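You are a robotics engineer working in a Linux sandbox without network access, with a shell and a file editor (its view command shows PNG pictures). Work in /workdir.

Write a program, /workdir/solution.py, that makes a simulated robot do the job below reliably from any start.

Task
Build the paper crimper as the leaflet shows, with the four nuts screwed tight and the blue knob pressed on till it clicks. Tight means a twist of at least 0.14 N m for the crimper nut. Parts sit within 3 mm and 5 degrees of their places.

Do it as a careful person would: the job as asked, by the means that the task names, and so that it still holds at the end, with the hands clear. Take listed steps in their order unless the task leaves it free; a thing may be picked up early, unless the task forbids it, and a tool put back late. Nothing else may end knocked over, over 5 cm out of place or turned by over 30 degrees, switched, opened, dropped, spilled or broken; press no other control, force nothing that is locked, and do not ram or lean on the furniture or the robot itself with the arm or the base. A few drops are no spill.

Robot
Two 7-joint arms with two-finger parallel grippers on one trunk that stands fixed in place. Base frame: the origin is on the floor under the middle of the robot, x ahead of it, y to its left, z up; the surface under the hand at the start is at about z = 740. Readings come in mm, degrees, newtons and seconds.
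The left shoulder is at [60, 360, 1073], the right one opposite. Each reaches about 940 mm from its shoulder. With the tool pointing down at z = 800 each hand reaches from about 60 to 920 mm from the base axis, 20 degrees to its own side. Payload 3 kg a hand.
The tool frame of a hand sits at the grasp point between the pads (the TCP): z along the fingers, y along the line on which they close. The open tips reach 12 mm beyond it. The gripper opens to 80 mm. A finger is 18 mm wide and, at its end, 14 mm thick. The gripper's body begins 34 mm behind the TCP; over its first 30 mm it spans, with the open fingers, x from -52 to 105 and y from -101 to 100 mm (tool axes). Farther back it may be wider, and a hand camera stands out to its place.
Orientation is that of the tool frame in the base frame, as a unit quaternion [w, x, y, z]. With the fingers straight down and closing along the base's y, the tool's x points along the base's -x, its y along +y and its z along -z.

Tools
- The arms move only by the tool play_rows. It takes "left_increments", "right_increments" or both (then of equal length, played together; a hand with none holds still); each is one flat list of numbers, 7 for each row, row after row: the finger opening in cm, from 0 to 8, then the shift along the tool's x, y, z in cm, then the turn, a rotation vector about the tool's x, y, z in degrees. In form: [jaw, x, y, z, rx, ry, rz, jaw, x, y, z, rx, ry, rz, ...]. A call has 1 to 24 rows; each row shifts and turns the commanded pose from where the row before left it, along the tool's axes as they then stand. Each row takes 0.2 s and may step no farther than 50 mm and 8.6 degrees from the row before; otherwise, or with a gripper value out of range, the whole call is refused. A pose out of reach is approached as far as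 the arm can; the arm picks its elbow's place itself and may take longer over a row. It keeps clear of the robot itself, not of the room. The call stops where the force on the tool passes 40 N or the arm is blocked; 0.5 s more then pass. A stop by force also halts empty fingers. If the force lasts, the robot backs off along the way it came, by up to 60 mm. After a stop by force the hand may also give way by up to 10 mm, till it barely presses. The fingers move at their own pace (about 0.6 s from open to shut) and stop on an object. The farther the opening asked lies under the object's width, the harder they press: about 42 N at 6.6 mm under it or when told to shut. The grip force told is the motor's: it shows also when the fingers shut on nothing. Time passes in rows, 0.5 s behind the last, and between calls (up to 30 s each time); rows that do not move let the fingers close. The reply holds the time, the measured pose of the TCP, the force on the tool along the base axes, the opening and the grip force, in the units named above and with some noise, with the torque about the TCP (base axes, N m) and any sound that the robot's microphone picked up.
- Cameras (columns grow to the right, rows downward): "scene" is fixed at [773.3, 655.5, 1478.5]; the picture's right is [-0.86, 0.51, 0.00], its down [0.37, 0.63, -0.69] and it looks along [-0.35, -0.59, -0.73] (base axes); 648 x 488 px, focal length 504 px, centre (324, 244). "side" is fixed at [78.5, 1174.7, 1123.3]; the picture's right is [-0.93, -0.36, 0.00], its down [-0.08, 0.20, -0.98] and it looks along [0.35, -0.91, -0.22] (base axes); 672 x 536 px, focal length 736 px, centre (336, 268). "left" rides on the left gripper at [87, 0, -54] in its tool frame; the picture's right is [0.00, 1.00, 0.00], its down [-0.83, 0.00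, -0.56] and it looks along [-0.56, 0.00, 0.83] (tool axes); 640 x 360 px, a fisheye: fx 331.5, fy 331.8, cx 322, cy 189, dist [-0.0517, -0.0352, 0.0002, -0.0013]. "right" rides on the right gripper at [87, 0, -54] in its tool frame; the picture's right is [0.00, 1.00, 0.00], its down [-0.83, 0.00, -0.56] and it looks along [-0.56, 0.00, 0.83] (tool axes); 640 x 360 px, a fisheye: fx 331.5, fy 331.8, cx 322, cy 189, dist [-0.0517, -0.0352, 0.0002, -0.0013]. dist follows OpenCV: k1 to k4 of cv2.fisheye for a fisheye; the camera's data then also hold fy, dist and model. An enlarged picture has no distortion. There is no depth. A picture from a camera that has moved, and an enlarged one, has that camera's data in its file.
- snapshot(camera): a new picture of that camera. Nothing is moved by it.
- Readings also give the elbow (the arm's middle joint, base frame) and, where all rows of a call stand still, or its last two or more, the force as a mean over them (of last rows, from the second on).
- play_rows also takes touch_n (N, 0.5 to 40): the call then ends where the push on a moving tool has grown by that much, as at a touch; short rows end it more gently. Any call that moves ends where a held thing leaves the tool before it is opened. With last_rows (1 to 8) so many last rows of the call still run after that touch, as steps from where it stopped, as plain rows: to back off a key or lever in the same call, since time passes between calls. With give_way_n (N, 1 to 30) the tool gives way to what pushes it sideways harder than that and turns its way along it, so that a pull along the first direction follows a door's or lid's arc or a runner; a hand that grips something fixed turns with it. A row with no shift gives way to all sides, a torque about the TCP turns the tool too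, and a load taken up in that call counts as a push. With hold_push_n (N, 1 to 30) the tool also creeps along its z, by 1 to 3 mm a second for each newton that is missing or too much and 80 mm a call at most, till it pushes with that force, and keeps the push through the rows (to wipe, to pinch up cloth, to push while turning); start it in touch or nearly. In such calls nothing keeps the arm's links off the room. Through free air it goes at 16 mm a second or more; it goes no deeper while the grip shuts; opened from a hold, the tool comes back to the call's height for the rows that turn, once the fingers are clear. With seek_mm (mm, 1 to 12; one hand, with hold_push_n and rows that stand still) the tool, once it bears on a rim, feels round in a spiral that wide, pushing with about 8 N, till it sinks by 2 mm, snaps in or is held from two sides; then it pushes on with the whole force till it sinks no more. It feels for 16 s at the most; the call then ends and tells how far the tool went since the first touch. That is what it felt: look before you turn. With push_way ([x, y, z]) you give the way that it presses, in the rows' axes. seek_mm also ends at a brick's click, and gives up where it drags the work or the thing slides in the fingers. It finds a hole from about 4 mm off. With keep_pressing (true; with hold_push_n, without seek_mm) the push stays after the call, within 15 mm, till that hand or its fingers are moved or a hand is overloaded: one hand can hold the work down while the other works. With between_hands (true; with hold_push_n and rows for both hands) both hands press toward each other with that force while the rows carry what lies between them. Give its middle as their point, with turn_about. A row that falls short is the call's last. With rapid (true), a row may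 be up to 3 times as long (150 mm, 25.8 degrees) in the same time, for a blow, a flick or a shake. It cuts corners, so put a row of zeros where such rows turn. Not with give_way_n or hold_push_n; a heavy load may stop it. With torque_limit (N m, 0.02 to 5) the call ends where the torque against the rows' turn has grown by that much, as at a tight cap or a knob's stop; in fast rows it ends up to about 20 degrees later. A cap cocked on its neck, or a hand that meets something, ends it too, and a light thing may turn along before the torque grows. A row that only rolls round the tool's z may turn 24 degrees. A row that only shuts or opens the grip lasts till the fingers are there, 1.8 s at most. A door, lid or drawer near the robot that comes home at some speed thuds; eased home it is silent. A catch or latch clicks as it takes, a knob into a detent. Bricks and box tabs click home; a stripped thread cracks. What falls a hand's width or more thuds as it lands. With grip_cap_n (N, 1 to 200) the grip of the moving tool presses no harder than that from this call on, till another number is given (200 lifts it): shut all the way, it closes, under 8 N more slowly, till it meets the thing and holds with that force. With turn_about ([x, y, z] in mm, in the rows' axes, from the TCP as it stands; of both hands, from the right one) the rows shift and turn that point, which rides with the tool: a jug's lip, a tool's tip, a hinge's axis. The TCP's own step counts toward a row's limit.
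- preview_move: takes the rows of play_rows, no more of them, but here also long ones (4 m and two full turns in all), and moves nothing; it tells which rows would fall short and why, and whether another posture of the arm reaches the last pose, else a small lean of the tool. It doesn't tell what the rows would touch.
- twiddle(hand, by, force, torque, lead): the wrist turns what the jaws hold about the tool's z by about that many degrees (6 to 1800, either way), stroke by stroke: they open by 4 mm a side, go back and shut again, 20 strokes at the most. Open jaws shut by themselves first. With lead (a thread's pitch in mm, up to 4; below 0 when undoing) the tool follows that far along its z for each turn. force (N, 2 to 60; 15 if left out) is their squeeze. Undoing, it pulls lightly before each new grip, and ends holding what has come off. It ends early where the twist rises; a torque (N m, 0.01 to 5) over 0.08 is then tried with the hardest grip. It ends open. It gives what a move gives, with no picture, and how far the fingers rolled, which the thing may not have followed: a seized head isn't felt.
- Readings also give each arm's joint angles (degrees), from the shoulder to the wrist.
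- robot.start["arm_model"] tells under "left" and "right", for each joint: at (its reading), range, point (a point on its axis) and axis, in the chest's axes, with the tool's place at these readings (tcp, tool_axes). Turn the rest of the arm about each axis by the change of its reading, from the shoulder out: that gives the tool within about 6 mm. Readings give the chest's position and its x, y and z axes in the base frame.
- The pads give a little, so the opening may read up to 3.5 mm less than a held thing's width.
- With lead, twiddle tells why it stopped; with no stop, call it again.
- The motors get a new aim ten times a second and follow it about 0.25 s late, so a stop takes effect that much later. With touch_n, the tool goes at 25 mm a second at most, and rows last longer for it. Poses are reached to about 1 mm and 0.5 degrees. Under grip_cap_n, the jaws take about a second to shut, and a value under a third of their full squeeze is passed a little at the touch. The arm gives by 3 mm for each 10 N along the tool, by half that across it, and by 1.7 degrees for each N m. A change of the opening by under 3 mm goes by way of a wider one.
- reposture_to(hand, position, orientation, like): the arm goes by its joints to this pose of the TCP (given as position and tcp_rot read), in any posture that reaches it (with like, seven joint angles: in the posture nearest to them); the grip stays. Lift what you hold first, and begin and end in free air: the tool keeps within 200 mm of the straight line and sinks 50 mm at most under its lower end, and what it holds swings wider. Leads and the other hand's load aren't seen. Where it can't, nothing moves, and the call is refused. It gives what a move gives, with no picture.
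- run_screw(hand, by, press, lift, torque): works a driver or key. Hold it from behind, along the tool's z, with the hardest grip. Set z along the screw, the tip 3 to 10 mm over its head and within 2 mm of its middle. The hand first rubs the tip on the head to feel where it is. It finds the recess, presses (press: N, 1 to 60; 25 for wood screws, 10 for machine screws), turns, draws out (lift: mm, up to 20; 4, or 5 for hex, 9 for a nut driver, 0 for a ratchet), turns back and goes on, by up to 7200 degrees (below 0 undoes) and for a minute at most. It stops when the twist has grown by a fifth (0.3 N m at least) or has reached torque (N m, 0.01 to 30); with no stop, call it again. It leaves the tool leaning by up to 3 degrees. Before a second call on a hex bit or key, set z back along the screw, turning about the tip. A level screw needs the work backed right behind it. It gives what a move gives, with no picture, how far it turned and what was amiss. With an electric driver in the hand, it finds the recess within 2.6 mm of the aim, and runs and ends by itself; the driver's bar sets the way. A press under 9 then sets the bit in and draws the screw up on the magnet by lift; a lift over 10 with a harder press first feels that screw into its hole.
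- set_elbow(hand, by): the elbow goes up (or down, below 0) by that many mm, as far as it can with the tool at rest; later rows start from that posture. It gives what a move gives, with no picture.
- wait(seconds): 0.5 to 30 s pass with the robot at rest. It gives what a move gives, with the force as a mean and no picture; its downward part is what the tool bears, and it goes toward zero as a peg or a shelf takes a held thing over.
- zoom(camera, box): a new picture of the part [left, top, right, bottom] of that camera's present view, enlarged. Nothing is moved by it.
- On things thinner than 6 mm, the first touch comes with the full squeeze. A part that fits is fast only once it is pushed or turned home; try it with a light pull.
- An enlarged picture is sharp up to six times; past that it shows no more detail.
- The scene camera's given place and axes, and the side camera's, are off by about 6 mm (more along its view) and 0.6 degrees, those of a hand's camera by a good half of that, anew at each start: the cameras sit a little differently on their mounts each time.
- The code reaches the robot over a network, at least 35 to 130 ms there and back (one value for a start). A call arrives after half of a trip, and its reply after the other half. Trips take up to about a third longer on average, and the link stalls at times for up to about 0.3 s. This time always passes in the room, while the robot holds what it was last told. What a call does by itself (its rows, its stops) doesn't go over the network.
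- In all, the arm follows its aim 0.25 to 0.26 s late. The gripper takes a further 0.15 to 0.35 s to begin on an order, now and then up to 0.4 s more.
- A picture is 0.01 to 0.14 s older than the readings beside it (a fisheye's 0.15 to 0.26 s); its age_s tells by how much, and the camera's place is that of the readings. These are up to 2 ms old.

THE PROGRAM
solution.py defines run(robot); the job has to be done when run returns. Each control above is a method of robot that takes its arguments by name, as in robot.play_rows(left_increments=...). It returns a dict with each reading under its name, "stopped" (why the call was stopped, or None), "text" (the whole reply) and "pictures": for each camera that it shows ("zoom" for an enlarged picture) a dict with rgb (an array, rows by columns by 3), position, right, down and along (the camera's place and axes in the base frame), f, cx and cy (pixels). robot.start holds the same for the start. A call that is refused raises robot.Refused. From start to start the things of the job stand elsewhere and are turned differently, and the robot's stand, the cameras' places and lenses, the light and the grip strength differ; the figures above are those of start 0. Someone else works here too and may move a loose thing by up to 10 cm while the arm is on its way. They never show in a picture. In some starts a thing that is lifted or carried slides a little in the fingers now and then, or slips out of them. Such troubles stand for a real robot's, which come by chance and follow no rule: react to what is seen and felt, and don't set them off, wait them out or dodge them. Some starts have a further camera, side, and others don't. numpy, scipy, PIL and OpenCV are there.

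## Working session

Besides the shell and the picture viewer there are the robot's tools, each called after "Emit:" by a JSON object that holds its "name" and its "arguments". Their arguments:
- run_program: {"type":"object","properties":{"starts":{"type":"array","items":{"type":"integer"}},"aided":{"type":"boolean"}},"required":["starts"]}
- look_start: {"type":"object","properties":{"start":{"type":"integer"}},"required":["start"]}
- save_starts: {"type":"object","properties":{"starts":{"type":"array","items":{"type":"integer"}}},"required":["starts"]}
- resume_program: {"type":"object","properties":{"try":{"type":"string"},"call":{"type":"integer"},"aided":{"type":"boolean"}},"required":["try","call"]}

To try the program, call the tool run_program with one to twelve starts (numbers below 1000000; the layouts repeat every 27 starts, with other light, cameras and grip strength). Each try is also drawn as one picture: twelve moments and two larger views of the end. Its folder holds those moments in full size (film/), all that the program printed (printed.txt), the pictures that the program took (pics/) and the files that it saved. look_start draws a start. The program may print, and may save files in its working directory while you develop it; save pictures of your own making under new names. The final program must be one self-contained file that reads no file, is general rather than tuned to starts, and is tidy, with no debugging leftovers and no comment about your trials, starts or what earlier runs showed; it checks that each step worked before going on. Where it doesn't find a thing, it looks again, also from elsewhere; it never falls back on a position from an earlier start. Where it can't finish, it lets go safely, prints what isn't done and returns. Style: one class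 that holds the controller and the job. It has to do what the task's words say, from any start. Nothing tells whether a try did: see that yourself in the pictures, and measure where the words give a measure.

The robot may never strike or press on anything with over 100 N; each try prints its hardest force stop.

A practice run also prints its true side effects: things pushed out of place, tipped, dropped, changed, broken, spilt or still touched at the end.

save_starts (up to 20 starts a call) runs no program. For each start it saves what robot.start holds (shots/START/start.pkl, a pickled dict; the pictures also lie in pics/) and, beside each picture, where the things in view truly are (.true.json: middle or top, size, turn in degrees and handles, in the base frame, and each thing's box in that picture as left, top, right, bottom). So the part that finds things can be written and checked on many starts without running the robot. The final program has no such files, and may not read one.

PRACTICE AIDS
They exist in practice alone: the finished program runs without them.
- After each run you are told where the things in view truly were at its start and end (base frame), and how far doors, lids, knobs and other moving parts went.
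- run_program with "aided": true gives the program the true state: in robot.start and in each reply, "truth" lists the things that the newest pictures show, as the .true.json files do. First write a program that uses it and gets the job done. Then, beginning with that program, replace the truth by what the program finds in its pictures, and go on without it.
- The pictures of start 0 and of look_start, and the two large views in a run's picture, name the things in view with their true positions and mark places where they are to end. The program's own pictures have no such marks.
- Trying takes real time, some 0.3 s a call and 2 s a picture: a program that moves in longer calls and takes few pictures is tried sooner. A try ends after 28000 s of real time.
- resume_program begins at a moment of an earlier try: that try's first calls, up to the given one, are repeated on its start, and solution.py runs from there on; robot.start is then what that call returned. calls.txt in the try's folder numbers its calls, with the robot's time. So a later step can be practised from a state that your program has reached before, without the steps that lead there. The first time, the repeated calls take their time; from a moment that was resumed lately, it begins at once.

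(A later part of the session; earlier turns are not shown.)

```bash
cd /workdir && cat src/40_map.py src/45_grasp.py src/50_motion.py
```

```text
# ---------------------------------------------------------------- spotting parts on the table

MAP_CELL = 2.0
MAP = np.stack(np.meshgrid(np.arange(150, 950, MAP_CELL), np.arange(-700, 660, MAP_CELL), TABLE_Z + 22,
                           indexing="ij"), -1)[:, :, 0].astype(np.float32)


def map_cell(frame):
    return tuple(np.int32(np.clip((frame[:2, 3] - MAP[0, 0, :2]) / MAP_CELL, 0, np.subtract(MAP.shape[:2], 1))))


def from_above(view):
    """A picture's features laid on the map, and how steeply it sees each cell (0 where it does not)."""
    pixels = to_pixels(view.lens, apply(inv(view.camera), MAP))
    steepness = unit(view.camera[:3, 3] - MAP)[..., 2]
    return sample(view.features, pixels, cv2.BORDER_REPLICATE), steepness * (sample(view.open, pixels) > 0.9)


def greenest_place(views):
    """The middle of the largest deep teal patch, which is the crimper's plate."""
    total, weight = 0, 1e-6
    for view in views:
        features, steepness = from_above(view)
        total, weight = total + features[..., 1:].sum(2) * steepness ** 8, weight + steepness ** 8
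    tint = cv2.GaussianBlur(np.maximum(total / weight, -0.6), (0, 0), 28 / MAP_CELL)
    return MAP[np.unravel_index(tint.argmin(), tint.shape)]


def colour_masks(features, wood):
    """How much each cell looks like each kind of part, from 0 to 1, judged against the board's colour."""
    light, red, yellow = np.moveaxis(features - wood, 2, 0)
    grey = (abs(red + 0.17) < 0.1) & (abs(yellow + 0.37) < 0.17)
    around = cv2.dilate(cv2.medianBlur(light, 5), np.ones((21, 21)))
    black = grey * np.clip((np.minimum(around, 0.15) - light - 0.15) / 0.35, 0, 1)
    steel = grey * np.clip(cv2.blur(abs(light - cv2.blur(light, (3, 3))) * grey, (5, 5)) / 0.025, 0, 1) * (1 - black)
    gold = ((yellow - 2 * red > 0.2) & (yellow > -0.15)) | ((light > 0.45) & (yellow > -0.3))
    return {LOWER: black, MIDDLE: gold, CAP: (red > 0.25) & (yellow < 0.4), NUT: gold, KNOB: yellow < -0.68,
            DRIVE: steel, TOP: steel}


def stencil(kind, angle):
    """A filter that is 1 on a lone patch of this part's size and falls with like colour around it."""
    reach = np.arange(-72, 73, 2 * MAP_CELL)
    x, y = np.moveaxis(abs(np.stack(np.meshgrid(reach, reach, indexing="ij"), -1) @ turn(z=angle)[:2, :2]), 2, 0)
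    length, width = FOOTPRINT[kind]
    outside = np.maximum(x - length, y - width) if length > width else np.hypot(x, y) - length
    inner, outer = outside < -1, (outside > 9) & (outside < 16)
    if length == width:
        return np.float32(inner / inner.sum() - 3 * outer / outer.sum())
    beyond = (y < width) & (outside > 9) & (outside < 24)
    return np.float32(inner / inner.sum() - 1.3 * outer / outer.sum() - 0.6 * beyond / beyond.sum())


STENCILS = {kind: [(angle, stencil(kind, angle)) for angle in range(0, 180, 12 if length > width else 180)]
            for kind, (length, width) in FOOTPRINT.items()}


def spot(kind, mask):
    """Places where a colour mask shows a patch like this part: a level pose along it, and a score up to 1."""
    mask = cv2.resize(np.float32(mask), None, fx=0.5, fy=0.5, interpolation=cv2.INTER_AREA)
    scores = np.array([cv2.filter2D(mask, -1, stencil, borderType=cv2.BORDER_CONSTANT) for _, stencil in STENCILS[kind]])
    best, found = scores.max(0), []
    while best.max() > 0.25:
        i, j = np.unravel_index(best.argmax(), best.shape)
        frame = shift(*MAP[2 * i, 2 * j] + (1, 1, 0)) @ turn(z=STENCILS[kind][scores[:, i, j].argmax()][0])
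        found.append(SimpleNamespace(kind=kind, frame=frame, score=float(best[i, j])))
        along = frame[1::-1, 0] * np.ptp(FOOTPRINT[kind]) / (2 * MAP_CELL)
        cv2.line(best, *(np.int32(np.add((j, i), side * along)).tolist() for side in (1, -1)), 0, 12)
    return found


def lying_guesses(kind):
    """The ways in which a part may lie along a patch, the usual one first, each with its spread."""
    if kind in BEARINGS:
        return [(turn(x=roll), (5, 5, 3.5, 7, 7, 9)) for roll in ((0, 90) if kind == MIDDLE else (0, 90, 180, 270))]
    if kind in ROLLERS:
        return [(shift(x=along) @ turn(y=pitch), (6, 4, 2.5, 0.1, 1, 4)) for along in (0, 14, -14) for pitch in (90, -90)]
    flat = [(turn(x=roll) @ turn(z=phase), (5, 5, 3.5, 3, 3, 10)) for roll in (0, 180) for phase in (0, 15)]
    return flat + [(turn(z=angle) @ turn(x=tilt) @ turn(z=15), (5, 5, 3.5, 4, 4, 14))
                   for tilt in (56, 90) for angle in range(0, 360, 30)]


def gear_tint(views, frame):
    """How the colour of a roller's +z end differs from that of its ribs."""
    across = unit(np.cross(frame[:3, 2], Z))
    arc = [12 * (Z * np.cos(angle) + across * np.sin(angle)) for angle in np.linspace(-0.6, 0.6, 15)]
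    points = apply(frame, np.outer([44, 46, 48, 50, 30, 32, 34, 36], Z))[:, None] + arc
    bands = np.mean([sample(view.features, to_pixels(view.lens, apply(inv(view.camera), points))) for view in views], 0)
    return bands[:4].mean((0, 1)) - bands[4:].mean((0, 1))


def lying_pose(kind, views, patch, sight, ground):
    """The pose of the part at a patch that was seen along a line of sight, or None if there is no such part."""
    fits = []
    for lying, spread in lying_guesses(kind):
        guess = patch @ lying
        rise = ground + 6 * (kind in ROLLERS) - lowest_point(kind, guess)
        guess = shift(*sight[:2] / sight[2] * (rise + 4), rise) @ guess
        fits.append(fit(kind, views, guess, spread, patch))
    fits[0].evidence += 8 * (kind not in ROLLERS)
    best = max(fits, key=lambda found: found.evidence)
    frame = best.frame
    off_sight = np.cross(frame[:3, 3] - patch[:3, 3], sight)
    if best.score < (0.4 if kind in BEARINGS else 0.3) or norm(off_sight) > (30 if kind in ROLLERS else 16):
        return None
    if kind in ROLLERS:
        frame = max(frame, frame @ turn(x=180), key=lambda either: norm(gear_tint(views, either)))
        if (gear_tint(views, frame)[2] < -0.25) != (kind == DRIVE):
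            return None
    if kind in (NUT, *ROLLERS):
        frame = frame @ turn(z=np.degrees(np.arctan2(frame[2, 1], frame[2, 0])))
    return frame


# ---------------------------------------------------------------- grasps and seats

def grasps(kind):
    """The tool poses that hold a part, in its frame; each with the width between the pads and a cost."""
    half, found = np.array(HALF[kind]), []
    if kind in BEARINGS:
        closings = [(turn(), 0.0), (turn(z=90), 0.4), (turn(x=90), 0.4)]
    else:
        closings = [(turn(z=angle), 0.0) for angle in range(15, 195, 30 if kind == KNOB else 15)]
        closings += [(turn(x=90), 0.6)] * (kind not in ROLLERS)
    for (closing, cost), angle, flip in product(closings, range(0, 360, 5 if kind == KNOB else 15), (0, 180)):
        tool = closing @ turn(y=angle) @ DOWN @ turn(z=flip)
        if kind in BEARINGS:
            height, back = 0, 1 + np.min(half / (abs(tool[:3, 2]) + 1e-9))
            width = 2 * abs(tool[:3, 1]) @ half
        else:
            height, back, width = ROUND_GRIP[kind] if abs(tool[2, 1]) < 0.5 else (0, 3, 2 * half[2])
        found += [(shift(z=height + aside) @ tool @ shift(z=-back), width, cost + abs(aside) / 20)
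                  for aside in ((0, 35, -35) if kind in ROLLERS else (0,))]
    return found


def likenesses(kind):
    """The turns after which a part looks the same."""
    if kind not in BEARINGS:
        return [turn(z=angle) for angle in range(0, 360, 30)]
    return [turn(), turn(z=180)] + [turn(x=180), turn(y=180)] * (kind == MIDDLE)


def make_seats():
    """The places of the parts in the crimper's frame, step by step as on the leaflet.

    Each has the way in, how far the part is engaged along that way, and how far it may slide by itself.
    """
    def seat(kind, frame, way=-Z):
        engaged = 15 if kind == KNOB else POST_TOP - lowest_point(kind, frame)
        return SimpleNamespace(kind=kind, frame=frame, way=way, engaged=engaged,
                               slide=engaged / 2 * (kind in BEARINGS), filled=False, done=False)

    def pair(kind, height):
        return [seat(kind, shift(0, y, height)) for y in (POST_Y, -POST_Y)]

    return [pair(LOWER, 26), [seat(DRIVE, shift(z=38) @ turn(x=-90))],
            pair(MIDDLE, 51.5), [seat(TOP, shift(z=65) @ turn(x=-90))],
            pair(CAP, 73), [seat(NUT, shift(x, y, 95)) for x, y in POSTS],
            [seat(KNOB, shift(0, -100.5, 38) @ turn(x=90) @ turn(z=15), Y)]]


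class CrimperBuilder:
    """The robot's controls, what is known of the table, and the job. A setback raises RuntimeError."""

    def __init__(self, robot):
        self.robot, self.state, self.arms = robot, robot.start, robot.start["arm_model"]
        self.opening = {hand: 80.0 for hand in HANDS}
        self.mount = {hand: MOUNT for hand in HANDS}
        self.level = {}
        self.base = self.board = self.leaflet = self.held = None
        self.sightings, self.dead_ends, self.snags, self.tries = [], [], [], []
        self.surveys, self.clicked = 0, False
        self.steps = make_seats()
        self.seats = [seat for step in self.steps for seat in step]

    # ------------------------------------------------------------ what stands where

    def crimper(self):
        things = [box(self.base, (x - 3, y - 3, 0), (x + 3, y + 3, POST_TOP)) for x, y in POSTS]
        for seat in self.seats:
            if seat.filled:
                things += list(moved(self.base @ seat.frame, part_boxes(seat.kind)))
        return things

    def fixed_things(self):
        if self.base is None:
            return []
        ground = [box(self.board, (-163, -373, -20), (163, 373, 0)),
                  box(self.board, (-900, -900, -30), (900, 900, -BOARD_THICKNESS)),
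                  box(self.board, (-900, WALL_Y - 100, 0), (900, WALL_Y, 900)),
                  box(self.base, (-48, -82, 0), (48, 82, PLATE_TOP))]
        fixtures = [box(self.board, (x - dx, y - dy, 0), (x + dx, y + dy, top)) for x, y, dx, dy, top in FIXTURES]
        return ground + fixtures + self.crimper() + list(moved(self.leaflet, LEAFLET_BODY))

    def missing_kinds(self):
        return {seat.kind for seat in self.seats if not seat.filled}

    def sightings_beside(self, boxes):
        """The sightings of parts that are still needed, except for those at these boxes."""
        return [sighting for sighting in self.sightings if sighting.kind in self.missing_kinds()
                and clearance([box(sighting.frame, (0, 0, -20), (0, 0, 10))], boxes) > 13]

    def loose_things(self, but=()):
        """Rough boxes round the parts that were sighted, except for those at the given boxes."""
        return self.snags + [box(one.frame, (*np.negative(FOOTPRINT[one.kind]), -22), (*FOOTPRINT[one.kind], 12))
                             for one in self.sightings_beside(but) if one.score > 0.7]

    def off_board(self, points):
        """How far points lie outside the board; below 0 where they are on it."""
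        return (abs(apply(inv(self.board), points)[..., :2]) - (160, 370)).max(-1)

    # ------------------------------------------------------------ moving

    def tool(self, hand):
        rotation = Rotation.from_quat(np.roll(self.state[hand + "_tcp_rot"], -1)).as_matrix()
        return pose(rotation, self.state[hand + "_position"])

    def joints(self, hand):
        return np.array(self.state[hand + "_joint angles"])

    def gap(self, hand):
        return self.state[hand + "_finger_gap"]

    def load(self, hand):
        """The boxes of what a hand holds, in its own frame."""
        if self.held is None or self.held.hand != hand:
            return []
        return list(moved(self.held.part, part_boxes(self.held.kind)))

    def rows(self, hand, stops, step, step_angle=8.4):
        """The rows that take a hand from where it is through these poses."""
        path = [self.tool(hand)]
        for stop in stops:
            path += line(path[-1], stop, step, step_angle)
        steps = [inv(last) @ tool for last, tool in zip(path, path[1:])]
        return [[self.opening[hand] / 10, *step[:3, 3] / 10, *rotation_vector(step)] for step in steps]

    def play(self, hand, stops, step=49.0, rest=0, **options):
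        """Moves a hand through some poses and rests for some rows; tells whether it got through."""
        rows = self.rows(hand, stops, step) + rest * [[self.opening[hand] / 10] + 6 * [0.0]]
        for first in range(0, len(rows), 24):
            increments = {hand + "_increments": np.ravel(rows[first:first + 24]).tolist()}
            self.state = self.robot.play_rows(**increments, **options)
            sounds = self.state["text"].partition("heard")[2]
            self.clicked |= "snap" in sounds or "click" in sounds
            if self.state["stopped"]:
                return False
        return True

    def move(self, hand, goal, **options):
        return self.play(hand, [goal], **options)

    def feel(self, hand, goal, force=TOUCH):
        """Moves slowly toward a pose until the hand touches something; tells whether it got there."""
        return self.move(hand, goal, step=4, touch_n=force)

    def shifted(self, hand, offset):
        return shift(*offset) @ self.tool(hand)

    def set_fingers(self, hand, opening):
        self.opening[hand] = min(opening, 80)
        self.play(hand, [], rest=3)

    def steady(self, hand):
        """Waits till a hand has come to rest."""
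        for _ in range(4):
            before = self.tool(hand)
            self.play(hand, [], rest=1)
            if norm(self.tool(hand)[:3, 3] - before[:3, 3]) < 0.4:
                return

    def wall(self):
        return WALL_Y + (20 if self.board is None else self.board[1, 3])

    def elbow_room(self, hand, postures):
        """How far an elbow stays from where the arm would touch the wall."""
        return arm_poses(self.arms[hand], postures)[1][:, 3, 1] - self.wall() - 130

    def posture(self, hand, tool):
        """The easiest joint angles for a tool pose, and how awkward they are."""
        ahead, roll = -SIDE[hand] * azimuth(hand, tool[:3, 3]), SIDE[hand] * wrist_of(hand, tool)[2] - 45
        guesses = [(ahead - swivel, 10, swivel, 125, 0, 55, roll) for swivel in (0, 15, -15, 30, -30)]
        postures, costs = solve_arm(self.arms[hand], tool, guesses)
        costs += 15 / np.maximum(self.elbow_room(hand, postures), 1e-3)
        return postures[costs.argmin()], costs.min()

    def reaches(self, hand, *stops):
        """Whether an arm gets with ease through some poses, and to the height above them where it is most cramped."""
        stops = raised(stops[0], 870), *stops
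        postures, costs = zip(*(self.posture(hand, stop) for stop in stops))
        if max(costs) > AWKWARD:
            return False
        self.park(OTHER[hand])
        way = arm_poses(self.arms[hand], np.linspace(self.joints(hand), postures[0], 10)[1:-1])[0]
        rows = self.rows(hand, [*way, *stops], 400, 90)
        return "fall short" not in self.robot.preview_move(**{hand + "_increments": np.ravel(rows).tolist()})["text"]

    def route(self, hand, goal):
        """The poses and postures of a way from above a hand to above a goal, over the loose parts and clear of all."""
        arm = self.arms[hand]
        shape = hand_boxes(max(self.opening[hand], self.gap(hand))) + self.load(hand)
        if clearance(column(goal, shape), self.fixed_things()) < 0:
            raise RuntimeError(f"there is no room for the {hand} hand")
        things = self.fixed_things() + [box(np.eye(4), (0, -900, 0), (1200, 900, TABLE_Z + 42))]
        for height, bow in CROSSINGS:
            start, end = raised(self.tool(hand), height), raised(goal, height)
            first, (last, cost) = solve_arm(arm, start, [self.joints(hand)])[0][0], self.posture(hand, end)
            postures = sweep(arm, first, last, bow)
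            tools = [start, *arm_poses(arm, postures)[0][1:-1], end]
            checks = [start] + [tool for pair in zip(tools, tools[1:]) for tool in line(*pair, 22)]
            if (cost < 5 * AWKWARD and self.elbow_room(hand, postures[1:]).min() > 5
                    and all(clearance(moved(tool, shape), things) > 18 for tool in checks)):
                return tools, postures
        raise RuntimeError(f"there is no clear way for the {hand} hand")

    def go(self, hand, goal):
        """Takes a hand to a pose in short legs, for the elbow wanders sideways and has to be brought back."""
        tools, postures = self.route(hand, goal)
        for first in range(0, len(tools), 9):
            posture = postures[first:first + 9][-1]
            if not self.play(hand, tools[first:first + 9]):
                raise RuntimeError(f"the {hand} hand was stopped on its way: {self.state['stopped']}")
            if abs(self.joints(hand) - posture).max() > 15:
                with suppress(self.robot.Refused):
                    self.state = self.robot.reposture_to(hand=hand, position=self.state[hand + "_position"],
                                                         orientation=self.state[hand + "_tcp_rot"], like=posture.tolist())
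        if tools[-1][2, 3] > goal[2, 3]:
            self.move(hand, goal)
        miss = inv(self.tool(hand)) @ goal
        if norm(miss[:3, 3]) > 12 or norm(rotation_vector(miss)) > 4:
            raise RuntimeError(f"the {hand} hand did not get where it was sent")

    def park(self, hand):
        parking = tool_pose((400, 480, 1020) if hand == "left" else (450, max(-480, self.wall() + 200), 1020))
        if norm(parking[:3, 3] - self.tool(hand)[:3, 3]) > 30:
            self.go(hand, parking)

    def travel(self, hand, goal):
        """Takes a hand to a pose and brings it to rest there, with the other hand out of the way."""
        self.park(OTHER[hand])
        self.go(hand, goal)
        self.steady(hand)
```

```bash
cd /workdir && cat src/70_handling.py src/80_job.py
```

```text
    # ------------------------------------------------------------ planning

    def tries_of(self, hand, tool):
        """How often a hand has tried in vain to fetch a part with about this grasp."""
        return sum(one.hand == hand and apart(one.tool, tool) < 15 and norm(rotation_vector(inv(one.tool) @ tool)) < 25
                   for one in self.tries)

    def holds(self, kind, frame):
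        """The ways to pick a part up that clear all fixed things, each with a cost."""
        fixed, loose, found = self.fixed_things(), self.loose_things(but=moved(frame, part_boxes(kind))), []
        top = 2 * frame[2, 3] - lowest_point(kind, frame)
        for grasp, width, cost in grasps(kind):
            lean = lean_of(-(frame @ grasp)[:3, 2])
            if lean > 55 or abs((frame @ grasp)[2, 1]) > 0.35:
                continue
            shape = hand_boxes(width + FINGER_ROOM)
            for lift in (0, 2.5, 5, 8):
                tool = shift(z=lift) @ frame @ grasp
                if tool[2, 3] < top + 8 and clearance(column(tool, shape), fixed) > 1.5:
                    cost += (lean / 45) ** 2 + lift / 15 + max(0, 3 - clearance(moved(tool, shape), loose)) / 15
                    found += [SimpleNamespace(kind=kind, hand=hand, tool=tool, part=inv(tool) @ frame, width=width,
                                              cost=cost + strain(hand, tool) + self.tries_of(hand, tool) / 3,
                                              reached=None, seat=None) for hand in HANDS]
                    break
        return found

    def release_height(self, hold, seat, frame, neighbours):
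        """How near to its seat the hand can bring a part before the hand touches anything."""
        shape, things = hand_boxes(hold.width + FINGER_ROOM), self.fixed_things() + neighbours
        for height in np.arange(np.ceil(seat.engaged), -1, -1):
            if clearance(moved(self.base @ shift(*-seat.way * height) @ frame @ inv(hold.part), shape), things) < 2:
                return height + 1
        return 0

    def has_room(self, hold, goal, frame):
        """Whether a hand can bring a part into a goal and let go of it there."""
        if goal.seat:
            return self.release_height(hold, goal.seat, inv(self.base) @ frame, goal.neighbours) <= goal.seat.slide
        hand = list(column(shift(z=3) @ frame @ inv(hold.part), hand_boxes(hold.width + FINGER_ROOM)))
        part = list(moved(frame, part_boxes(hold.kind)))
        return (clearance(hand, self.fixed_things()) > 2 and clearance(part, self.crimper()) > 15
                and clearance(hand + part, goal.neighbours) > 0)

    def options(self, holds, goals):
        """Yields holds, goals and poses of the part in them that leave the hand room, the easiest first."""
        if not holds or not goals:
            return
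        targets = [(goal, goal.frame @ likeness) for goal in goals for likeness in likenesses(holds[0].kind)]
        frames, prices = np.array([frame for _, frame in targets]), np.array([goal.cost for goal, _ in targets])
        costs = []
        for hold in holds:
            tools = frames @ inv(hold.part)
            leans, strains = lean_of(-tools[:, :3, 2]), strain(hold.hand, tools)
            usable = (leans < 80) & (strains < 1) & (tools[:, 2, 0] > -0.6) & (abs(tools[:, 2, 1]) < 0.35)
            if goals[0].seat:
                usable &= (tools[:, 2, 0] > 0.3) & (hold.hand == "right") if hold.kind == KNOB else tools[:, 2, 0] > -0.3
            costs.append(np.where(usable, hold.cost + prices + 1.2 * (leans / 45) ** 2 + strains, np.inf))
        costs = np.array(costs)
        for i, j in zip(*np.unravel_index(np.argsort(costs, axis=None)[:3000], costs.shape)):
            if costs[i, j] < np.inf and holds[i].reached is not False and self.has_room(holds[i], *targets[j]):
                yield holds[i], *targets[j]

    def choose(self, options):
        """The first of these options that the arm can reach, or None."""
        for hold, goal, frame in islice(options, 30):
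            hold.reached = hold.reached or self.reaches(hold.hand, hold.tool)
            tool = frame @ inv(hold.part)
            if hold.reached and self.reaches(hold.hand, tool):
                return hold, goal, frame
        return None

    def free_spots(self, kind, roll, neighbours):
        """Goals on the emptiest spots of the board for a part that is rolled so far from upright."""
        def cost_of(spot):
            room = min(apart(spot, thing) - thing[3, :2].max() / 2 for thing in neighbours + self.crimper())
            efforts = [strain(hand, tool_pose(spot[:3, 3], azimuth(hand, spot[:3, 3]))) for hand in HANDS]
            return max(0, 110 - room) / 40 + max(efforts)

        def lying(spot, frame):
            return shift(z=spot[2, 3] - lowest_point(kind, frame)) @ frame

        spots, goals = [self.board @ shift(x, y) for x in (-115, -65, -15, 35) for y in range(-120, 321, 40)], []
        for spot, angle in product(sorted(spots, key=cost_of)[:8], range(0, 360, 30)):
            cost, rest = cost_of(spot), lying(spot, spot @ turn(z=angle) @ turn(x=roll))
            goals += [SimpleNamespace(frame=lying(spot, rest @ turn(x=tilt)), rest=rest, seat=None,
                                      cost=cost + abs(tilt) / 30, neighbours=neighbours) for tilt in (0, 15, -15)]
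        return goals

    def choose_spot(self, holds, neighbours, seats=()):
        """A plan to put a part down on a free spot, if possible so that it can go on into a seat from there."""
        verdicts = {}

        def leads_on(goal):
            key = tuple(np.round(goal.rest[:3, 0 if holds[0].kind in BEARINGS else 2:]).ravel())
            if key not in verdicts:
                verdicts[key] = any(self.options(self.holds(holds[0].kind, goal.rest), seats))
            return verdicts[key]

        for picky, roll in product((True, False) if seats else (False,), (0, 90, 180)):
            if holds and (holds[0].kind not in ROLLERS or roll == 90):
                options = self.options(holds, self.free_spots(holds[0].kind, roll, neighbours))
                plan = self.choose(option for option in options if not picky or leads_on(option[1]))
                if plan:
                    return plan
        return None

    # ------------------------------------------------------------ handling

    def check_grip(self):
        if not -4.5 < self.gap(self.held.hand) - self.held.width < 2.5:
            raise RuntimeError(f"the {self.held.kind} is not held as it should be")

    def pick(self, hold):
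        hand, kind = hold.hand, hold.kind
        closing = hold.tool[:3, 1]
        near = shift(*16 * unit(Z - closing * closing[2]))
        hover = shift(z=40) @ near @ hold.tool
        roomy = clearance(column(hover, finger_boxes(80)), self.fixed_things()) > 8
        self.set_fingers(hand, 80 if roomy else hold.width + FINGER_ROOM)
        self.travel(hand, hover)
        frame = hold.tool @ hold.part
        found = self.measure(hand, kind, frame, (1.5, 1.5, 0.7, 1, 1, 2))
        if found.score < 0.3 or apart(found.frame, frame) > 5:
            self.note(self.view_of(hand, self.picture(hand)))
            raise RuntimeError(f"the {kind} is no longer where it was")
        frame[:3, 3] = found.frame[:3, 3]
        grasp = frame @ inv(hold.part)
        self.opening[hand] = min(80, hold.width + FINGER_ROOM)
        self.move(hand, shift(z=22) @ near @ grasp, rest=1)
        if self.feel(hand, near @ grasp):
            self.feel(hand, grasp)
        if self.tool(hand)[2, 3] > grasp[2, 3] + 4:
            self.snags += list(moved(self.shifted(hand, -5 * Z), finger_boxes(self.gap(hand))))
            self.move(hand, shift(z=40) @ near @ grasp)
            raise RuntimeError(f"a finger met something beside the {kind}")
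        hold.part[:3, 3] = (inv(self.tool(hand)) @ frame)[:3, 3] * (1, 0, 1)
        self.set_fingers(hand, 0)
        self.held, self.snags, hold.origin = hold, [], frame
        self.move(hand, self.shifted(hand, 15 * Z), step=8)
        self.move(hand, self.shifted(hand, 45 * Z))
        self.check_grip()
        self.sightings = self.sightings_beside(moved(frame, part_boxes(kind)))

    def let_go(self):
        held, self.held = self.held, None
        self.set_fingers(held.hand, max(held.width, self.gap(held.hand)) + FINGER_ROOM)

    def put_down(self, frame):
        hand, kind, goal = self.held.hand, self.held.kind, frame @ inv(self.held.part)
        self.travel(hand, shift(z=45) @ goal)
        self.feel(hand, shift(z=-4) @ goal, 3)
        self.let_go()
        self.move(hand, self.shifted(hand, 60 * Z), step=20)
        self.sightings.append(SimpleNamespace(kind=kind, frame=shift(*frame[:2, 3], MAP[0, 0, 2]), score=1.1))

    def insert(self, seat, frame):
        """Brings the held part into its seat, where it is to have this pose in the crimper's frame."""
        held, hand = self.held, self.held.hand

        def aim(height):
            return self.base @ shift(*-seat.way * height) @ frame @ inv(held.part)

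        def height_now():
            return (frame - inv(self.base) @ self.tool(hand) @ held.part)[:3, 3] @ seat.way

        def lookout():
            return raised(aim(seat.engaged + 12), self.base[2, 3] + POST_TOP + 35)

        self.travel(hand, lookout())
        held.seat = seat
        for attempt in range(3):
            self.measure_base(hand)
            self.measure_held()
            release = self.release_height(held, seat, frame, self.loose_things())
            if release > seat.slide + 3:
                raise RuntimeError(f"the {seat.kind} sits too badly in the fingers")
            way, depth = self.base[:3, :3] @ seat.way, release or -1.5
            if seat.kind == KNOB:
                self.back_up()
            if all(self.feel(hand, aim(seat.engaged + gap)) for gap in (12, 8, 5, 2)):
                self.feel(hand, aim(depth))
            if attempt and height_now() > seat.engaged - 3:
                self.play(hand, [], rest=3, hold_push_n=8, seek_mm=3, push_way=(way @ self.tool(hand)[:3, :3]).tolist())
            if release + 3 < height_now() < seat.engaged - 3:
                self.feel(hand, self.shifted(hand, way * (height_now() - depth)), 2 * TOUCH)
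            if seat.kind == KNOB and height_now() < seat.engaged - 3:
                self.press_till_click(hand, way)
            seat.filled = self.clicked if seat.kind == KNOB else height_now() < max(release + 4, seat.slide)
            if seat.filled:
                self.let_go()
            self.move(hand, self.shifted(hand, -way * (seat.engaged + 12 - height_now())), step=15)
            if seat.kind == KNOB:
                self.move("left", self.shifted("left", 30 * way))
            self.move(hand, lookout())
            if seat.filled:
                return
            self.steady(hand)
        raise RuntimeError(f"the {seat.kind} does not go into its place")

    def back_up(self):
        """Sets the left fingertips against the far bearings, so that the knob's push does not move the base."""
        def against(distance):
            return self.base @ tool_pose((0, POST_Y + distance, 46), 90, (-60, 0, 0))

        self.opening["left"], self.clicked = 24, False
        self.go("left", against(45))
        self.move("left", against(15), step=2, touch_n=3)

    def press_till_click(self, hand, way):
        for force in (15, 28):
            if not self.clicked:
                self.move(hand, self.shifted(hand, 15 * way), step=1.5, touch_n=force)

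    def over(self, seat, height):
        """The tool pose that points down at a seated part from this far above its top."""
        top = -lowest_point(seat.kind, pose(seat.frame[:3, :3]))
        return tool_pose(apply(self.base, seat.frame[:3, 3] + (top + height) * Z))

    def hand_for(self, tool):
        return min(HANDS, key=lambda hand: strain(hand, tool) + apart(self.tool(hand), tool) / 2000)

    def settle(self, seat):
        """Sees that a part has reached its seat, and nudges it down with the fingertips where it hangs."""
        hand = min(HANDS, key=lambda one: apart(self.tool(one), self.base @ seat.frame))
        self.set_fingers(hand, 80)
        height = self.height_in(hand, seat)
        if height < 3:
            return
        if seat.kind != KNOB:
            hand = self.hand_for(self.over(seat, 0))
            self.opening[hand] = 0
            self.travel(hand, self.over(seat, POST_TOP + 35 - seat.frame[2, 3]))
            self.feel(hand, self.over(seat, 11), 2 * TOUCH)
            self.move(hand, self.over(seat, POST_TOP + 35 - seat.frame[2, 3]), step=15)
        raise RuntimeError(f"the {seat.kind} has not reached its place")

    def twist(self, hand):
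        """Turns a nut on in small steps with the hardest grip; tells the greatest twist that it has borne."""
        opening, readings, borne = self.opening[hand], [], 0
        self.set_fingers(hand, 0)
        while borne < FULL_TWIST and len(readings) < 25:
            self.move(hand, self.tool(hand) @ turn(z=2), rest=1)
            readings.append(self.state[hand + "_wrist_torque"][2])
            borne = max(borne, sum(readings[-4:]) / 4)
        self.set_fingers(hand, opening)
        self.move(hand, self.shifted(hand, 40 * Z), step=20)
        return borne

    def tighten(self, seat):
        """Runs a nut down its thread, sees that it has reached the cap, and twists it tight."""
        seat.frame[2, 3], snug = TIGHT_NUT_Z, False
        hand = self.hand_for(self.over(seat, 0))
        for _ in range(9):
            self.opening[hand] = ROUND_GRIP[NUT][2] + FINGER_ROOM
            self.travel(hand, self.over(seat, 40))
            self.measure_base(hand)
            height = max(0, self.height_in(hand, seat))
            self.go(hand, self.over(seat, 40))
            if not all(self.feel(hand, self.over(seat, height + gap)) for gap in (16, 8, 0)):
                continue
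            if snug and height < 2:
                if self.twist(hand) > LEAST_TWIST:
                    return
                snug = False
            else:
                self.state = self.robot.twiddle(hand=hand, by=1800, force=15, torque=SNUG_TWIST, lead=1.0)
                snug = "rose to the torque" in self.state["text"]
        raise RuntimeError("a nut does not get tight")

    # ------------------------------------------------------------ the job

    def get_ready(self):
        self.survey()
        for hand in HANDS:
            self.calibrate(hand)

    def add_part(self, seats):
        """Fetches a part and sets it into one of these seats, which is returned."""
        kind = seats[0].kind
        for _ in range(4):
            frame = self.find(kind)
            holds, neighbours = self.holds(kind, frame), self.loose_things(but=moved(frame, part_boxes(kind)))
            goals = [SimpleNamespace(frame=self.base @ seat.frame, seat=seat, cost=0, neighbours=neighbours)
                     for seat in seats if not seat.filled]
            plan = self.choose(self.options(holds, goals)) or self.choose_spot(holds, neighbours, goals)
            if plan is None:
                self.dead_ends.append((kind, frame))
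                continue
            hold, goal, frame = plan
            self.tries.append(hold)
            self.pick(hold)
            if goal.seat:
                self.insert(goal.seat, inv(self.base) @ frame)
                return goal.seat
            self.put_down(frame)
        raise RuntimeError(f"no {kind} can be taken up")

    def fill(self, seats):
        """Gets one more part of a step into its seat and checks it there."""
        seat = next((one for one in seats if one.filled and not one.done), None) or self.add_part(seats)
        if seat.kind == NUT:
            self.tighten(seat)
        else:
            self.settle(seat)
        seat.done, self.tries = True, []

    def free_hands(self):
        """Puts down whatever is still held after a setback: on a free spot, or else where it lay."""
        held = self.held
        if held is None:
            return
        self.set_fingers(held.hand, 0)
        if self.gap(held.hand) > 3:
            held.reached = True
            plan = self.choose_spot([held], self.loose_things())
            self.put_down(plan[2] if plan else held.origin)
        elif held.seat:
            # The part slipped out above its seat and may have dropped into it; a look will tell.
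            held.seat.filled = True
        self.held = None

    def persist(self, step, *arguments):
        """Does a step, and after a setback does it again with free hands."""
        for attempts_left in range(6, -1, -1):
            try:
                self.free_hands()
                if attempts_left in (3, 1):
                    self.survey()
                return step(*arguments)
            except (RuntimeError, self.robot.Refused) as setback:
                if not attempts_left:
                    raise RuntimeError(setback) from setback

    def withdraw(self):
        for hand in HANDS:
            self.park(hand)

    def build(self):
        try:
            self.persist(self.get_ready)
            for seats in self.steps:
                for _ in seats:
                    self.persist(self.fill, seats)
            print("The paper crimper is built.")
        except RuntimeError as setback:
            print(f"Stopped: {setback}. Not done:", ", ".join(seat.kind for seat in self.seats if not seat.done))
        try:
            self.persist(self.withdraw)
        except RuntimeError as setback:
            print(f"The hands are not clear: {setback}.")


def run(robot):
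    CrimperBuilder(robot).build()
```

```bash
cd /workdir && cat dev.py rp.py lg.sh mk.sh calls.py; ls runs | tail -15; df -h /workdir | tail -1
```

```text
# ================================================================ development harness
import time as _time, traceback as _tb, pickle as _pk
np.set_printoptions(precision=1, suppress=True, linewidth=200)
_LOG = open("log.txt", "w"); _CALLS = open("calls.pkl", "wb")
_NAMES = {NUT: "crimper nut", KNOB: "winding knob", BASE: "crimper base"}
class _Proxy:
    def __init__(s, r):
        s.r, s.start, s.Refused, s.t, s.n, s.truth = r, r.start, r.Refused, 0, 0, r.start.get("truth", [])
    def log(s, *a):
        print(f"[{s.n:4d} {s.t:6.1f}]", *a, file=_LOG, flush=True)
    def __getattr__(s, name):
        f = getattr(s.r, name)
        def call(**k):
            s.n += 1
            try: r = f(**k)
            except s.Refused as e:
                s.log("   REFUSED", name, str(e)[:300]); raise
            s.t = r.get("t", s.t)
            if name not in ("preview_move", "zoom", "snapshot"):
                _pk.dump((s.n, name, k, {x: v for x, v in r.items() if x not in ("pictures", "truth")}), _CALLS); _CALLS.flush()
            if r.get("truth"): s.truth = r["truth"]
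            tx = r["text"]
            if name == "preview_move" and "fall short" in tx: s.log("   preview", list(k)[0][:5], tx[:260].replace("\n", " | "))
            if r.get("stopped"):
                h = [x for x in HANDS if x + "_increments" in k or k.get("hand") == x][0]
                s.log("   stopped:", str(r["stopped"])[:70], "at", np.array(r[h + "_position"]), "F", np.array(r[h + "_force"]))
            extra = [l for l in tx.split("\n") if l and not l.startswith(("t:", "left_", "right_", "chest", "truth", "left joints", "right joints", "stopped in row"))]
            if name not in ("preview_move", "zoom", "snapshot") and extra and not (r.get("stopped") and len(extra) == 1): s.log("   text", name, " | ".join(extra)[:400])
            return r
        return call

def _draw(v, kind, frame, name):
    im = np.exp(v.features @ inv(FEATURE_MIX * np.float32([SHADING.get(kind, 1), 1, 1]))) - 15
    im = cv2.resize(np.uint8(np.clip(im, 0, 255))[:, :, ::-1], None, fx=2, fy=2).copy()
    px, ac, sh = outline(MODELS[kind], v, frame[None])
    for p, a in zip(px[0][sh[0]], ac[0][sh[0]]):
        t = a[::-1] * (1, -1) * 1.2
        cv2.line(im, tuple(map(int, (p + .5 - t) * 32 - 8)), tuple(map(int, (p + .5 + t) * 32 - 8)), (0, 255, 0), 1, cv2.LINE_AA, 4)
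    cv2.imwrite(name, im, [cv2.IMWRITE_JPEG_QUALITY, 85])

def tool_coordinates(hand, tool):
    return np.r_[tool[:3, 3], np.degrees(np.arctan2(-tool[1, 0] - tool[0, 1], tool[1, 1] - tool[0, 0])), unit(np.cross(-Z, tool[:3, 2])) * lean_of(-tool[:3, 2])]
_lying_pose = lying_pose
class Dev(CrimperBuilder):
    def log(s, *a): s.robot.log(*a)
    def true(s, kind, p):
        c = [t for t in s.robot.truth if t["name"] == _NAMES.get(kind, kind)]
        if not c: return ""
        t = min(c, key=lambda t: norm(np.array(t["centre"]) - p))
        return f"| err {p - t['centre']} tyaw {t['yaw']} ttilt {t.get('tilt')}"
    def show(s, kind, f):
        p = apply(f, (0, 0, 49 if kind == BASE else -13 if kind == DRIVE else 0))
        return f"{f[:3, 3]} head {heading(f):.1f} lean {lean_of(f[:3, 2]):.1f} {s.true(kind, p)}"
    def picture(s, hand, points=None):
        p = super().picture(hand, points); s.last_pic = p
        s.shots = getattr(s, "shots", [])[-3:] + [dict(pic={k: v for k, v in p.items() if k != "rgb"}, png=cv2.imencode(".png", p["rgb"])[1], tool=s.tool(hand), hand=hand, mount=s.mount[hand], gap=s.gap(hand))]
        return p
    def measure(s, hand, kind, guess, spread, axes=np.eye(4), hidden=()):
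        f = super().measure(hand, kind, guess, spread, axes, hidden)
        s.log(f"  measure {hand} {kind} sc {f.score:.2f} d {f.frame[:3, 3] - guess[:3, 3]} r {rotation_vector(f.frame @ inv(guess))} ->", s.show(kind, f.frame))
        _draw(f.view, kind, f.frame, f"m{s.robot.n:04d}.jpg")
        _pk.dump(dict(n=s.robot.n, pic={k: v for k, v in s.last_pic.items() if k != "rgb"}, png=cv2.imencode(".png", s.last_pic["rgb"])[1], hand=hand, kind=kind, guess=guess, spread=spread, axes=axes, hidden=hidden,
                      tool=f.view.tool, mount=s.mount[hand], gap=s.gap(hand), frame=f.frame, truth=s.robot.truth), open(f"m{s.robot.n:04d}.pkl", "wb")) if KEEP else None
        return f
    def calibrate(s, hand):
        super().calibrate(hand)
        d = inv(MOUNT) @ s.mount[hand]
        s.log("calibrated", hand, d[:3, 3], np.round(rotation_vector(d) * 10), "base", s.show(BASE, s.base))
    def survey(s):
        s.log("survey"); super().survey()
        s.log("surveyed base", s.show(BASE, s.base), "board", s.board[:3, 3], "leaflet", s.leaflet[:3, 3])
        for k in s.missing_kinds(): s.log("  sightings", k, "; ".join(f"{x.frame[0, 3]:.0f},{x.frame[1, 3]:.0f} {s.promise(x):.2f}" for x in sorted(s.sightings, key=lambda x: -s.promise(x)) if x.kind == k and s.promise(x) > .45))
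    def inspect(s, x):
        global lying_pose
        def spy(kind, views, patch, sight, ground):
            if KEEP: _pk.dump(dict(kind=kind, shots=s.shots, patch=patch, sight=sight, ground=ground, truth=s.robot.truth, board=s.board), open(f"i{s.robot.n:04d}.pkl", "wb"))
            f = _lying_pose(kind, views, patch, sight, ground)
            if f is not None: s.log(f"   lying score {fit(kind, views, f, (1, 1, 1, 1, 1, 1), search=False).score:.2f} off {norm(np.cross(f[:3, 3] - patch[:3, 3], sight)):.1f}")
            return f
        lying_pose = spy
        f = super().inspect(x)
        s.log(f" inspect {x.kind} {x.frame[:2, 3]} sc {x.score:.2f} ->", None if f is None else s.show(x.kind, f))
        return f
    def choose(s, options):
        t0 = _time.process_time(); p = super().choose(options)
        if p is None: s.log(f" choose none {_time.process_time() - t0:.1f}s")
        else:
            h, g, f = p; tool = f @ inv(h.part)
            s.log(f" choose {h.hand} w {h.width:.0f} cost {h.cost:.2f} pick {tool_coordinates(h.hand, h.tool)} place {tool_coordinates(h.hand, tool)} {'seat' if g.seat else 'SPOT'} {_time.process_time() - t0:.1f}s")
        return p
    def feel(s, hand, goal, force=TOUCH):
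        ok = super().feel(hand, goal, force)
        s.log(f"   feel {ok} off {s.tool(hand)[:3, 3] - goal[:3, 3]} rot {rotation_vector(s.tool(hand) @ inv(goal))} F {np.array(s.state[hand + '_force'])}")
        return ok
    def height_in(s, hand, seat):
        h = super().height_in(hand, seat); s.log(f"  height_in {h:.1f}"); return h
    def pick(s, hold):
        super().pick(hold); s.log(f" picked gap {s.gap(hold.hand)}")
    def let_go(s):
        s.log(f" let_go gap {s.gap(s.held.hand)} part", s.show(s.held.kind, s.tool(s.held.hand) @ s.held.part)); super().let_go()
    def tighten(s, seat):
        if SKIP_TIGHTEN and sum(x.done for x in s.seats if x.kind == NUT) >= SKIP_TIGHTEN - 1: return
        super().tighten(seat)
    def probe(s):
        for seat in [x for x in s.seats if x.kind == NUT and x.done]:
            hand = s.hand_for(s.over(seat, 0)); s.opening[hand] = 31
            s.travel(hand, s.over(seat, 40)); s.measure_base(hand); s.go(hand, s.over(seat, 40))
            for gap in (16, 8, 0): s.feel(hand, s.over(seat, gap + 0.5))
            def tq():
                v = []
                for _ in range(5): s.play(hand, [], rest=1); v.append(s.state[hand + "_wrist_torque"][2])
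                return np.mean(v)
            out = [tq()]
            s.state = s.robot.play_rows(**{hand + "_increments": [0] * 21}, grip_cap_n=200); s.opening[hand] = 0
            out.append(tq()); g = s.state[hand + "_grasp_force"]
            for a in (-1, -1, -2, -4, -8, -8, -8, -8, 8, 8, 8, 8, 4, 4, 4, 4):
                s.state = s.robot.play_rows(**{hand + "_increments": [0, 0, 0, 0, 0, 0, a / 2] * 2}); out.append(tq())
            s.log("PROBE", hand, "grip", g, " ".join(f"{v:.3f}" for v in out))
            s.set_fingers(hand, 31); s.move(hand, s.shifted(hand, 40 * Z))
    def withdraw(s):
        if PROBE and s.robot.n % 1 == 0 and not getattr(s, "probed", 0): s.probed = 1; s.probe()
        super().withdraw()
    def persist(s, step, *a):
        def logged(*a):
            s.log("STEP", step.__name__, (a[0][0] if isinstance(a[0], list) else a[0]).kind if a else "", f"cpu {_time.process_time():.0f} wall {_time.time() - _T0:.0f}")
            try: return step(*a)
            except (RuntimeError, s.robot.Refused) as e:
                s.log("SETBACK", e); s.setbacks = getattr(s, "setbacks", 0) + 1
                if s.setbacks > MAX_SETBACKS: raise KeyboardInterrupt
                raise
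        if s.robot.t > MAX_T: raise KeyboardInterrupt
        return super().persist(logged, *a)

_T0 = _time.time()
def run(robot):
    d = Dev(_Proxy(robot))
    try: d.build()
    except KeyboardInterrupt: print("dev stop")
    except Exception:
        d.log(_tb.format_exc()); print(_tb.format_exc()[-600:])
    print("setbacks", getattr(d, "setbacks", 0), "done", sum(x.done for x in d.seats), "t", d.robot.t)
"""Offline replay of logged measurements."""
import pickle,glob,os,time,sys,json
exec(''.join(open(f).read() for f in sorted(glob.glob('/workdir/src/[1-8]*.py'))))
from mont import mont
np.set_printoptions(precision=1,suppress=True,linewidth=200)
NAMES={NUT:"crimper nut",KNOB:"winding knob",BASE:"crimper base"}
class M(CrimperBuilder):
    def __init__(s,f):
        s.m=m=SimpleNamespace(**pickle.load(open(f,'rb'))); s.f=f
        s.pic=dict(m.pic,rgb=cv2.imdecode(m.png,1)); s.mount={m.hand:m.mount}
    def tool(s,h): return s.m.tool
    def gap(s,h): return s.m.gap
    def picture(s,h,points=None): return s.pic
    def redo(s,guess=None,spread=None):
        m=s.m; return s.measure(m.hand,m.kind,m.guess if guess is None else guess,m.spread if spread is None else spread,m.axes,m.hidden)
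    def err(s,frame):
        m=s.m; p=apply(frame,(0,0,49 if m.kind==BASE else -13 if m.kind==DRIVE else 0))
        c=[t for t in m.truth if t['name']==NAMES.get(m.kind,m.kind)]
        if not c: return np.full(3,np.nan),{}
        t=min(c,key=lambda t:norm(t['centre']-p)); return p-t['centre'],t
def draw(v,kind,frame,txt='',size=500,rgb=None):
    im=np.exp(v.features@inv(FEATURE_MIX*np.float32([SHADING.get(kind,1),1,1])))-15
    im=np.uint8(255*(np.clip(im,0,255)/255)**.6*(.6+.4*v.open[...,None]))[:,:,::-1]
    k=size/max(im.shape[:2]); im=cv2.resize(im,None,fx=k,fy=k).copy()
    px,ac,sh=outline(MODELS[kind],v,frame[None])
    for p,a in zip(px[0][sh[0]],ac[0][sh[0]]):
        t=a[::-1]*(1,-1)*2
        cv2.line(im,tuple(map(int,((p+.5)*k-t)*16-8)),tuple(map(int,((p+.5)*k+t)*16-8)),(0,255,0),1,cv2.LINE_AA,4)
    cv2.putText(im,txt,(3,14),0,0.45,(255,255,255),1,cv2.LINE_AA)
    return im
class Pics(CrimperBuilder):
    """Pictures of a run, as views."""
    def __init__(s,d):
        s.d=d; s.mount={}; s.off={}
        for f in sorted(glob.glob(d+'/m*.pkl')):
            m=pickle.load(open(f,'rb')); s.mount[m['hand']]=m['mount']; s.off[m['hand']]=m['pic']['position']-(m['tool']@MOUNT)[:3,3]; s.truth=m['truth']
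    def load_pic(s,name,hand,gap=80):
        s.pic=json.load(open(f'{s.d}/pics/{name}.json')); s.pic['rgb']=cv2.imread(f'{s.d}/pics/{name}.png')[:,:,::-1].copy()
        R=(camera_of(s.pic)@inv(MOUNT))[:3,:3]; s.T=pose(R,s.pic['position']-R@MOUNT[:3,3]-s.off[hand]); s.g=gap; return s.pic
    def tool(s,h): return s.T
    def gap(s,h): return s.g
    def picture(s,h,points=None): return s.pic
#!/bin/bash
# lg.sh run start [from to]
awk -v a=${3:-0} -v b=${4:-99999} '{n=substr($0,2,4)+0; if(n>=a&&n<=b)print}' /workdir/runs/$1_start$2/log.txt | grep -v -e "joints allow" -e "feel True" | sed 's/the force on the tool changed by as much as was asked.* at \[/touch at [/; s/  */ /g' | cut -c1-200
#!/bin/bash
# mk.sh            -> clean solution.py ; mk.sh dev "OPTS" -> with harness
cd /workdir
cat src/[1-8]*.py > solution.py
if [ "$1" = dev ]; then echo -e "\nKEEP=True; PROBE=False; SKIP_TIGHTEN=0; MAX_SETBACKS=8; MAX_T=1e9; $2" >> solution.py; cat dev.py >> solution.py; fi
python -c "import ast;ast.parse(open('solution.py').read())"; wc -l solution.py
import pickle,numpy as np
def load(d):
    f=open(d+'/calls.pkl','rb'); out=[]
    while True:
        try: out.append(pickle.load(f))
        except EOFError: return out
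018_start22
018_start24
018_start3
018_start7
018_start8
019_start15
019_start2
019_start24
019_start32
019_start37
019_start40
019_start44
019_start45
019_start6
019_start7
/dev/vda        252G  7.5G   74G  10% /
```

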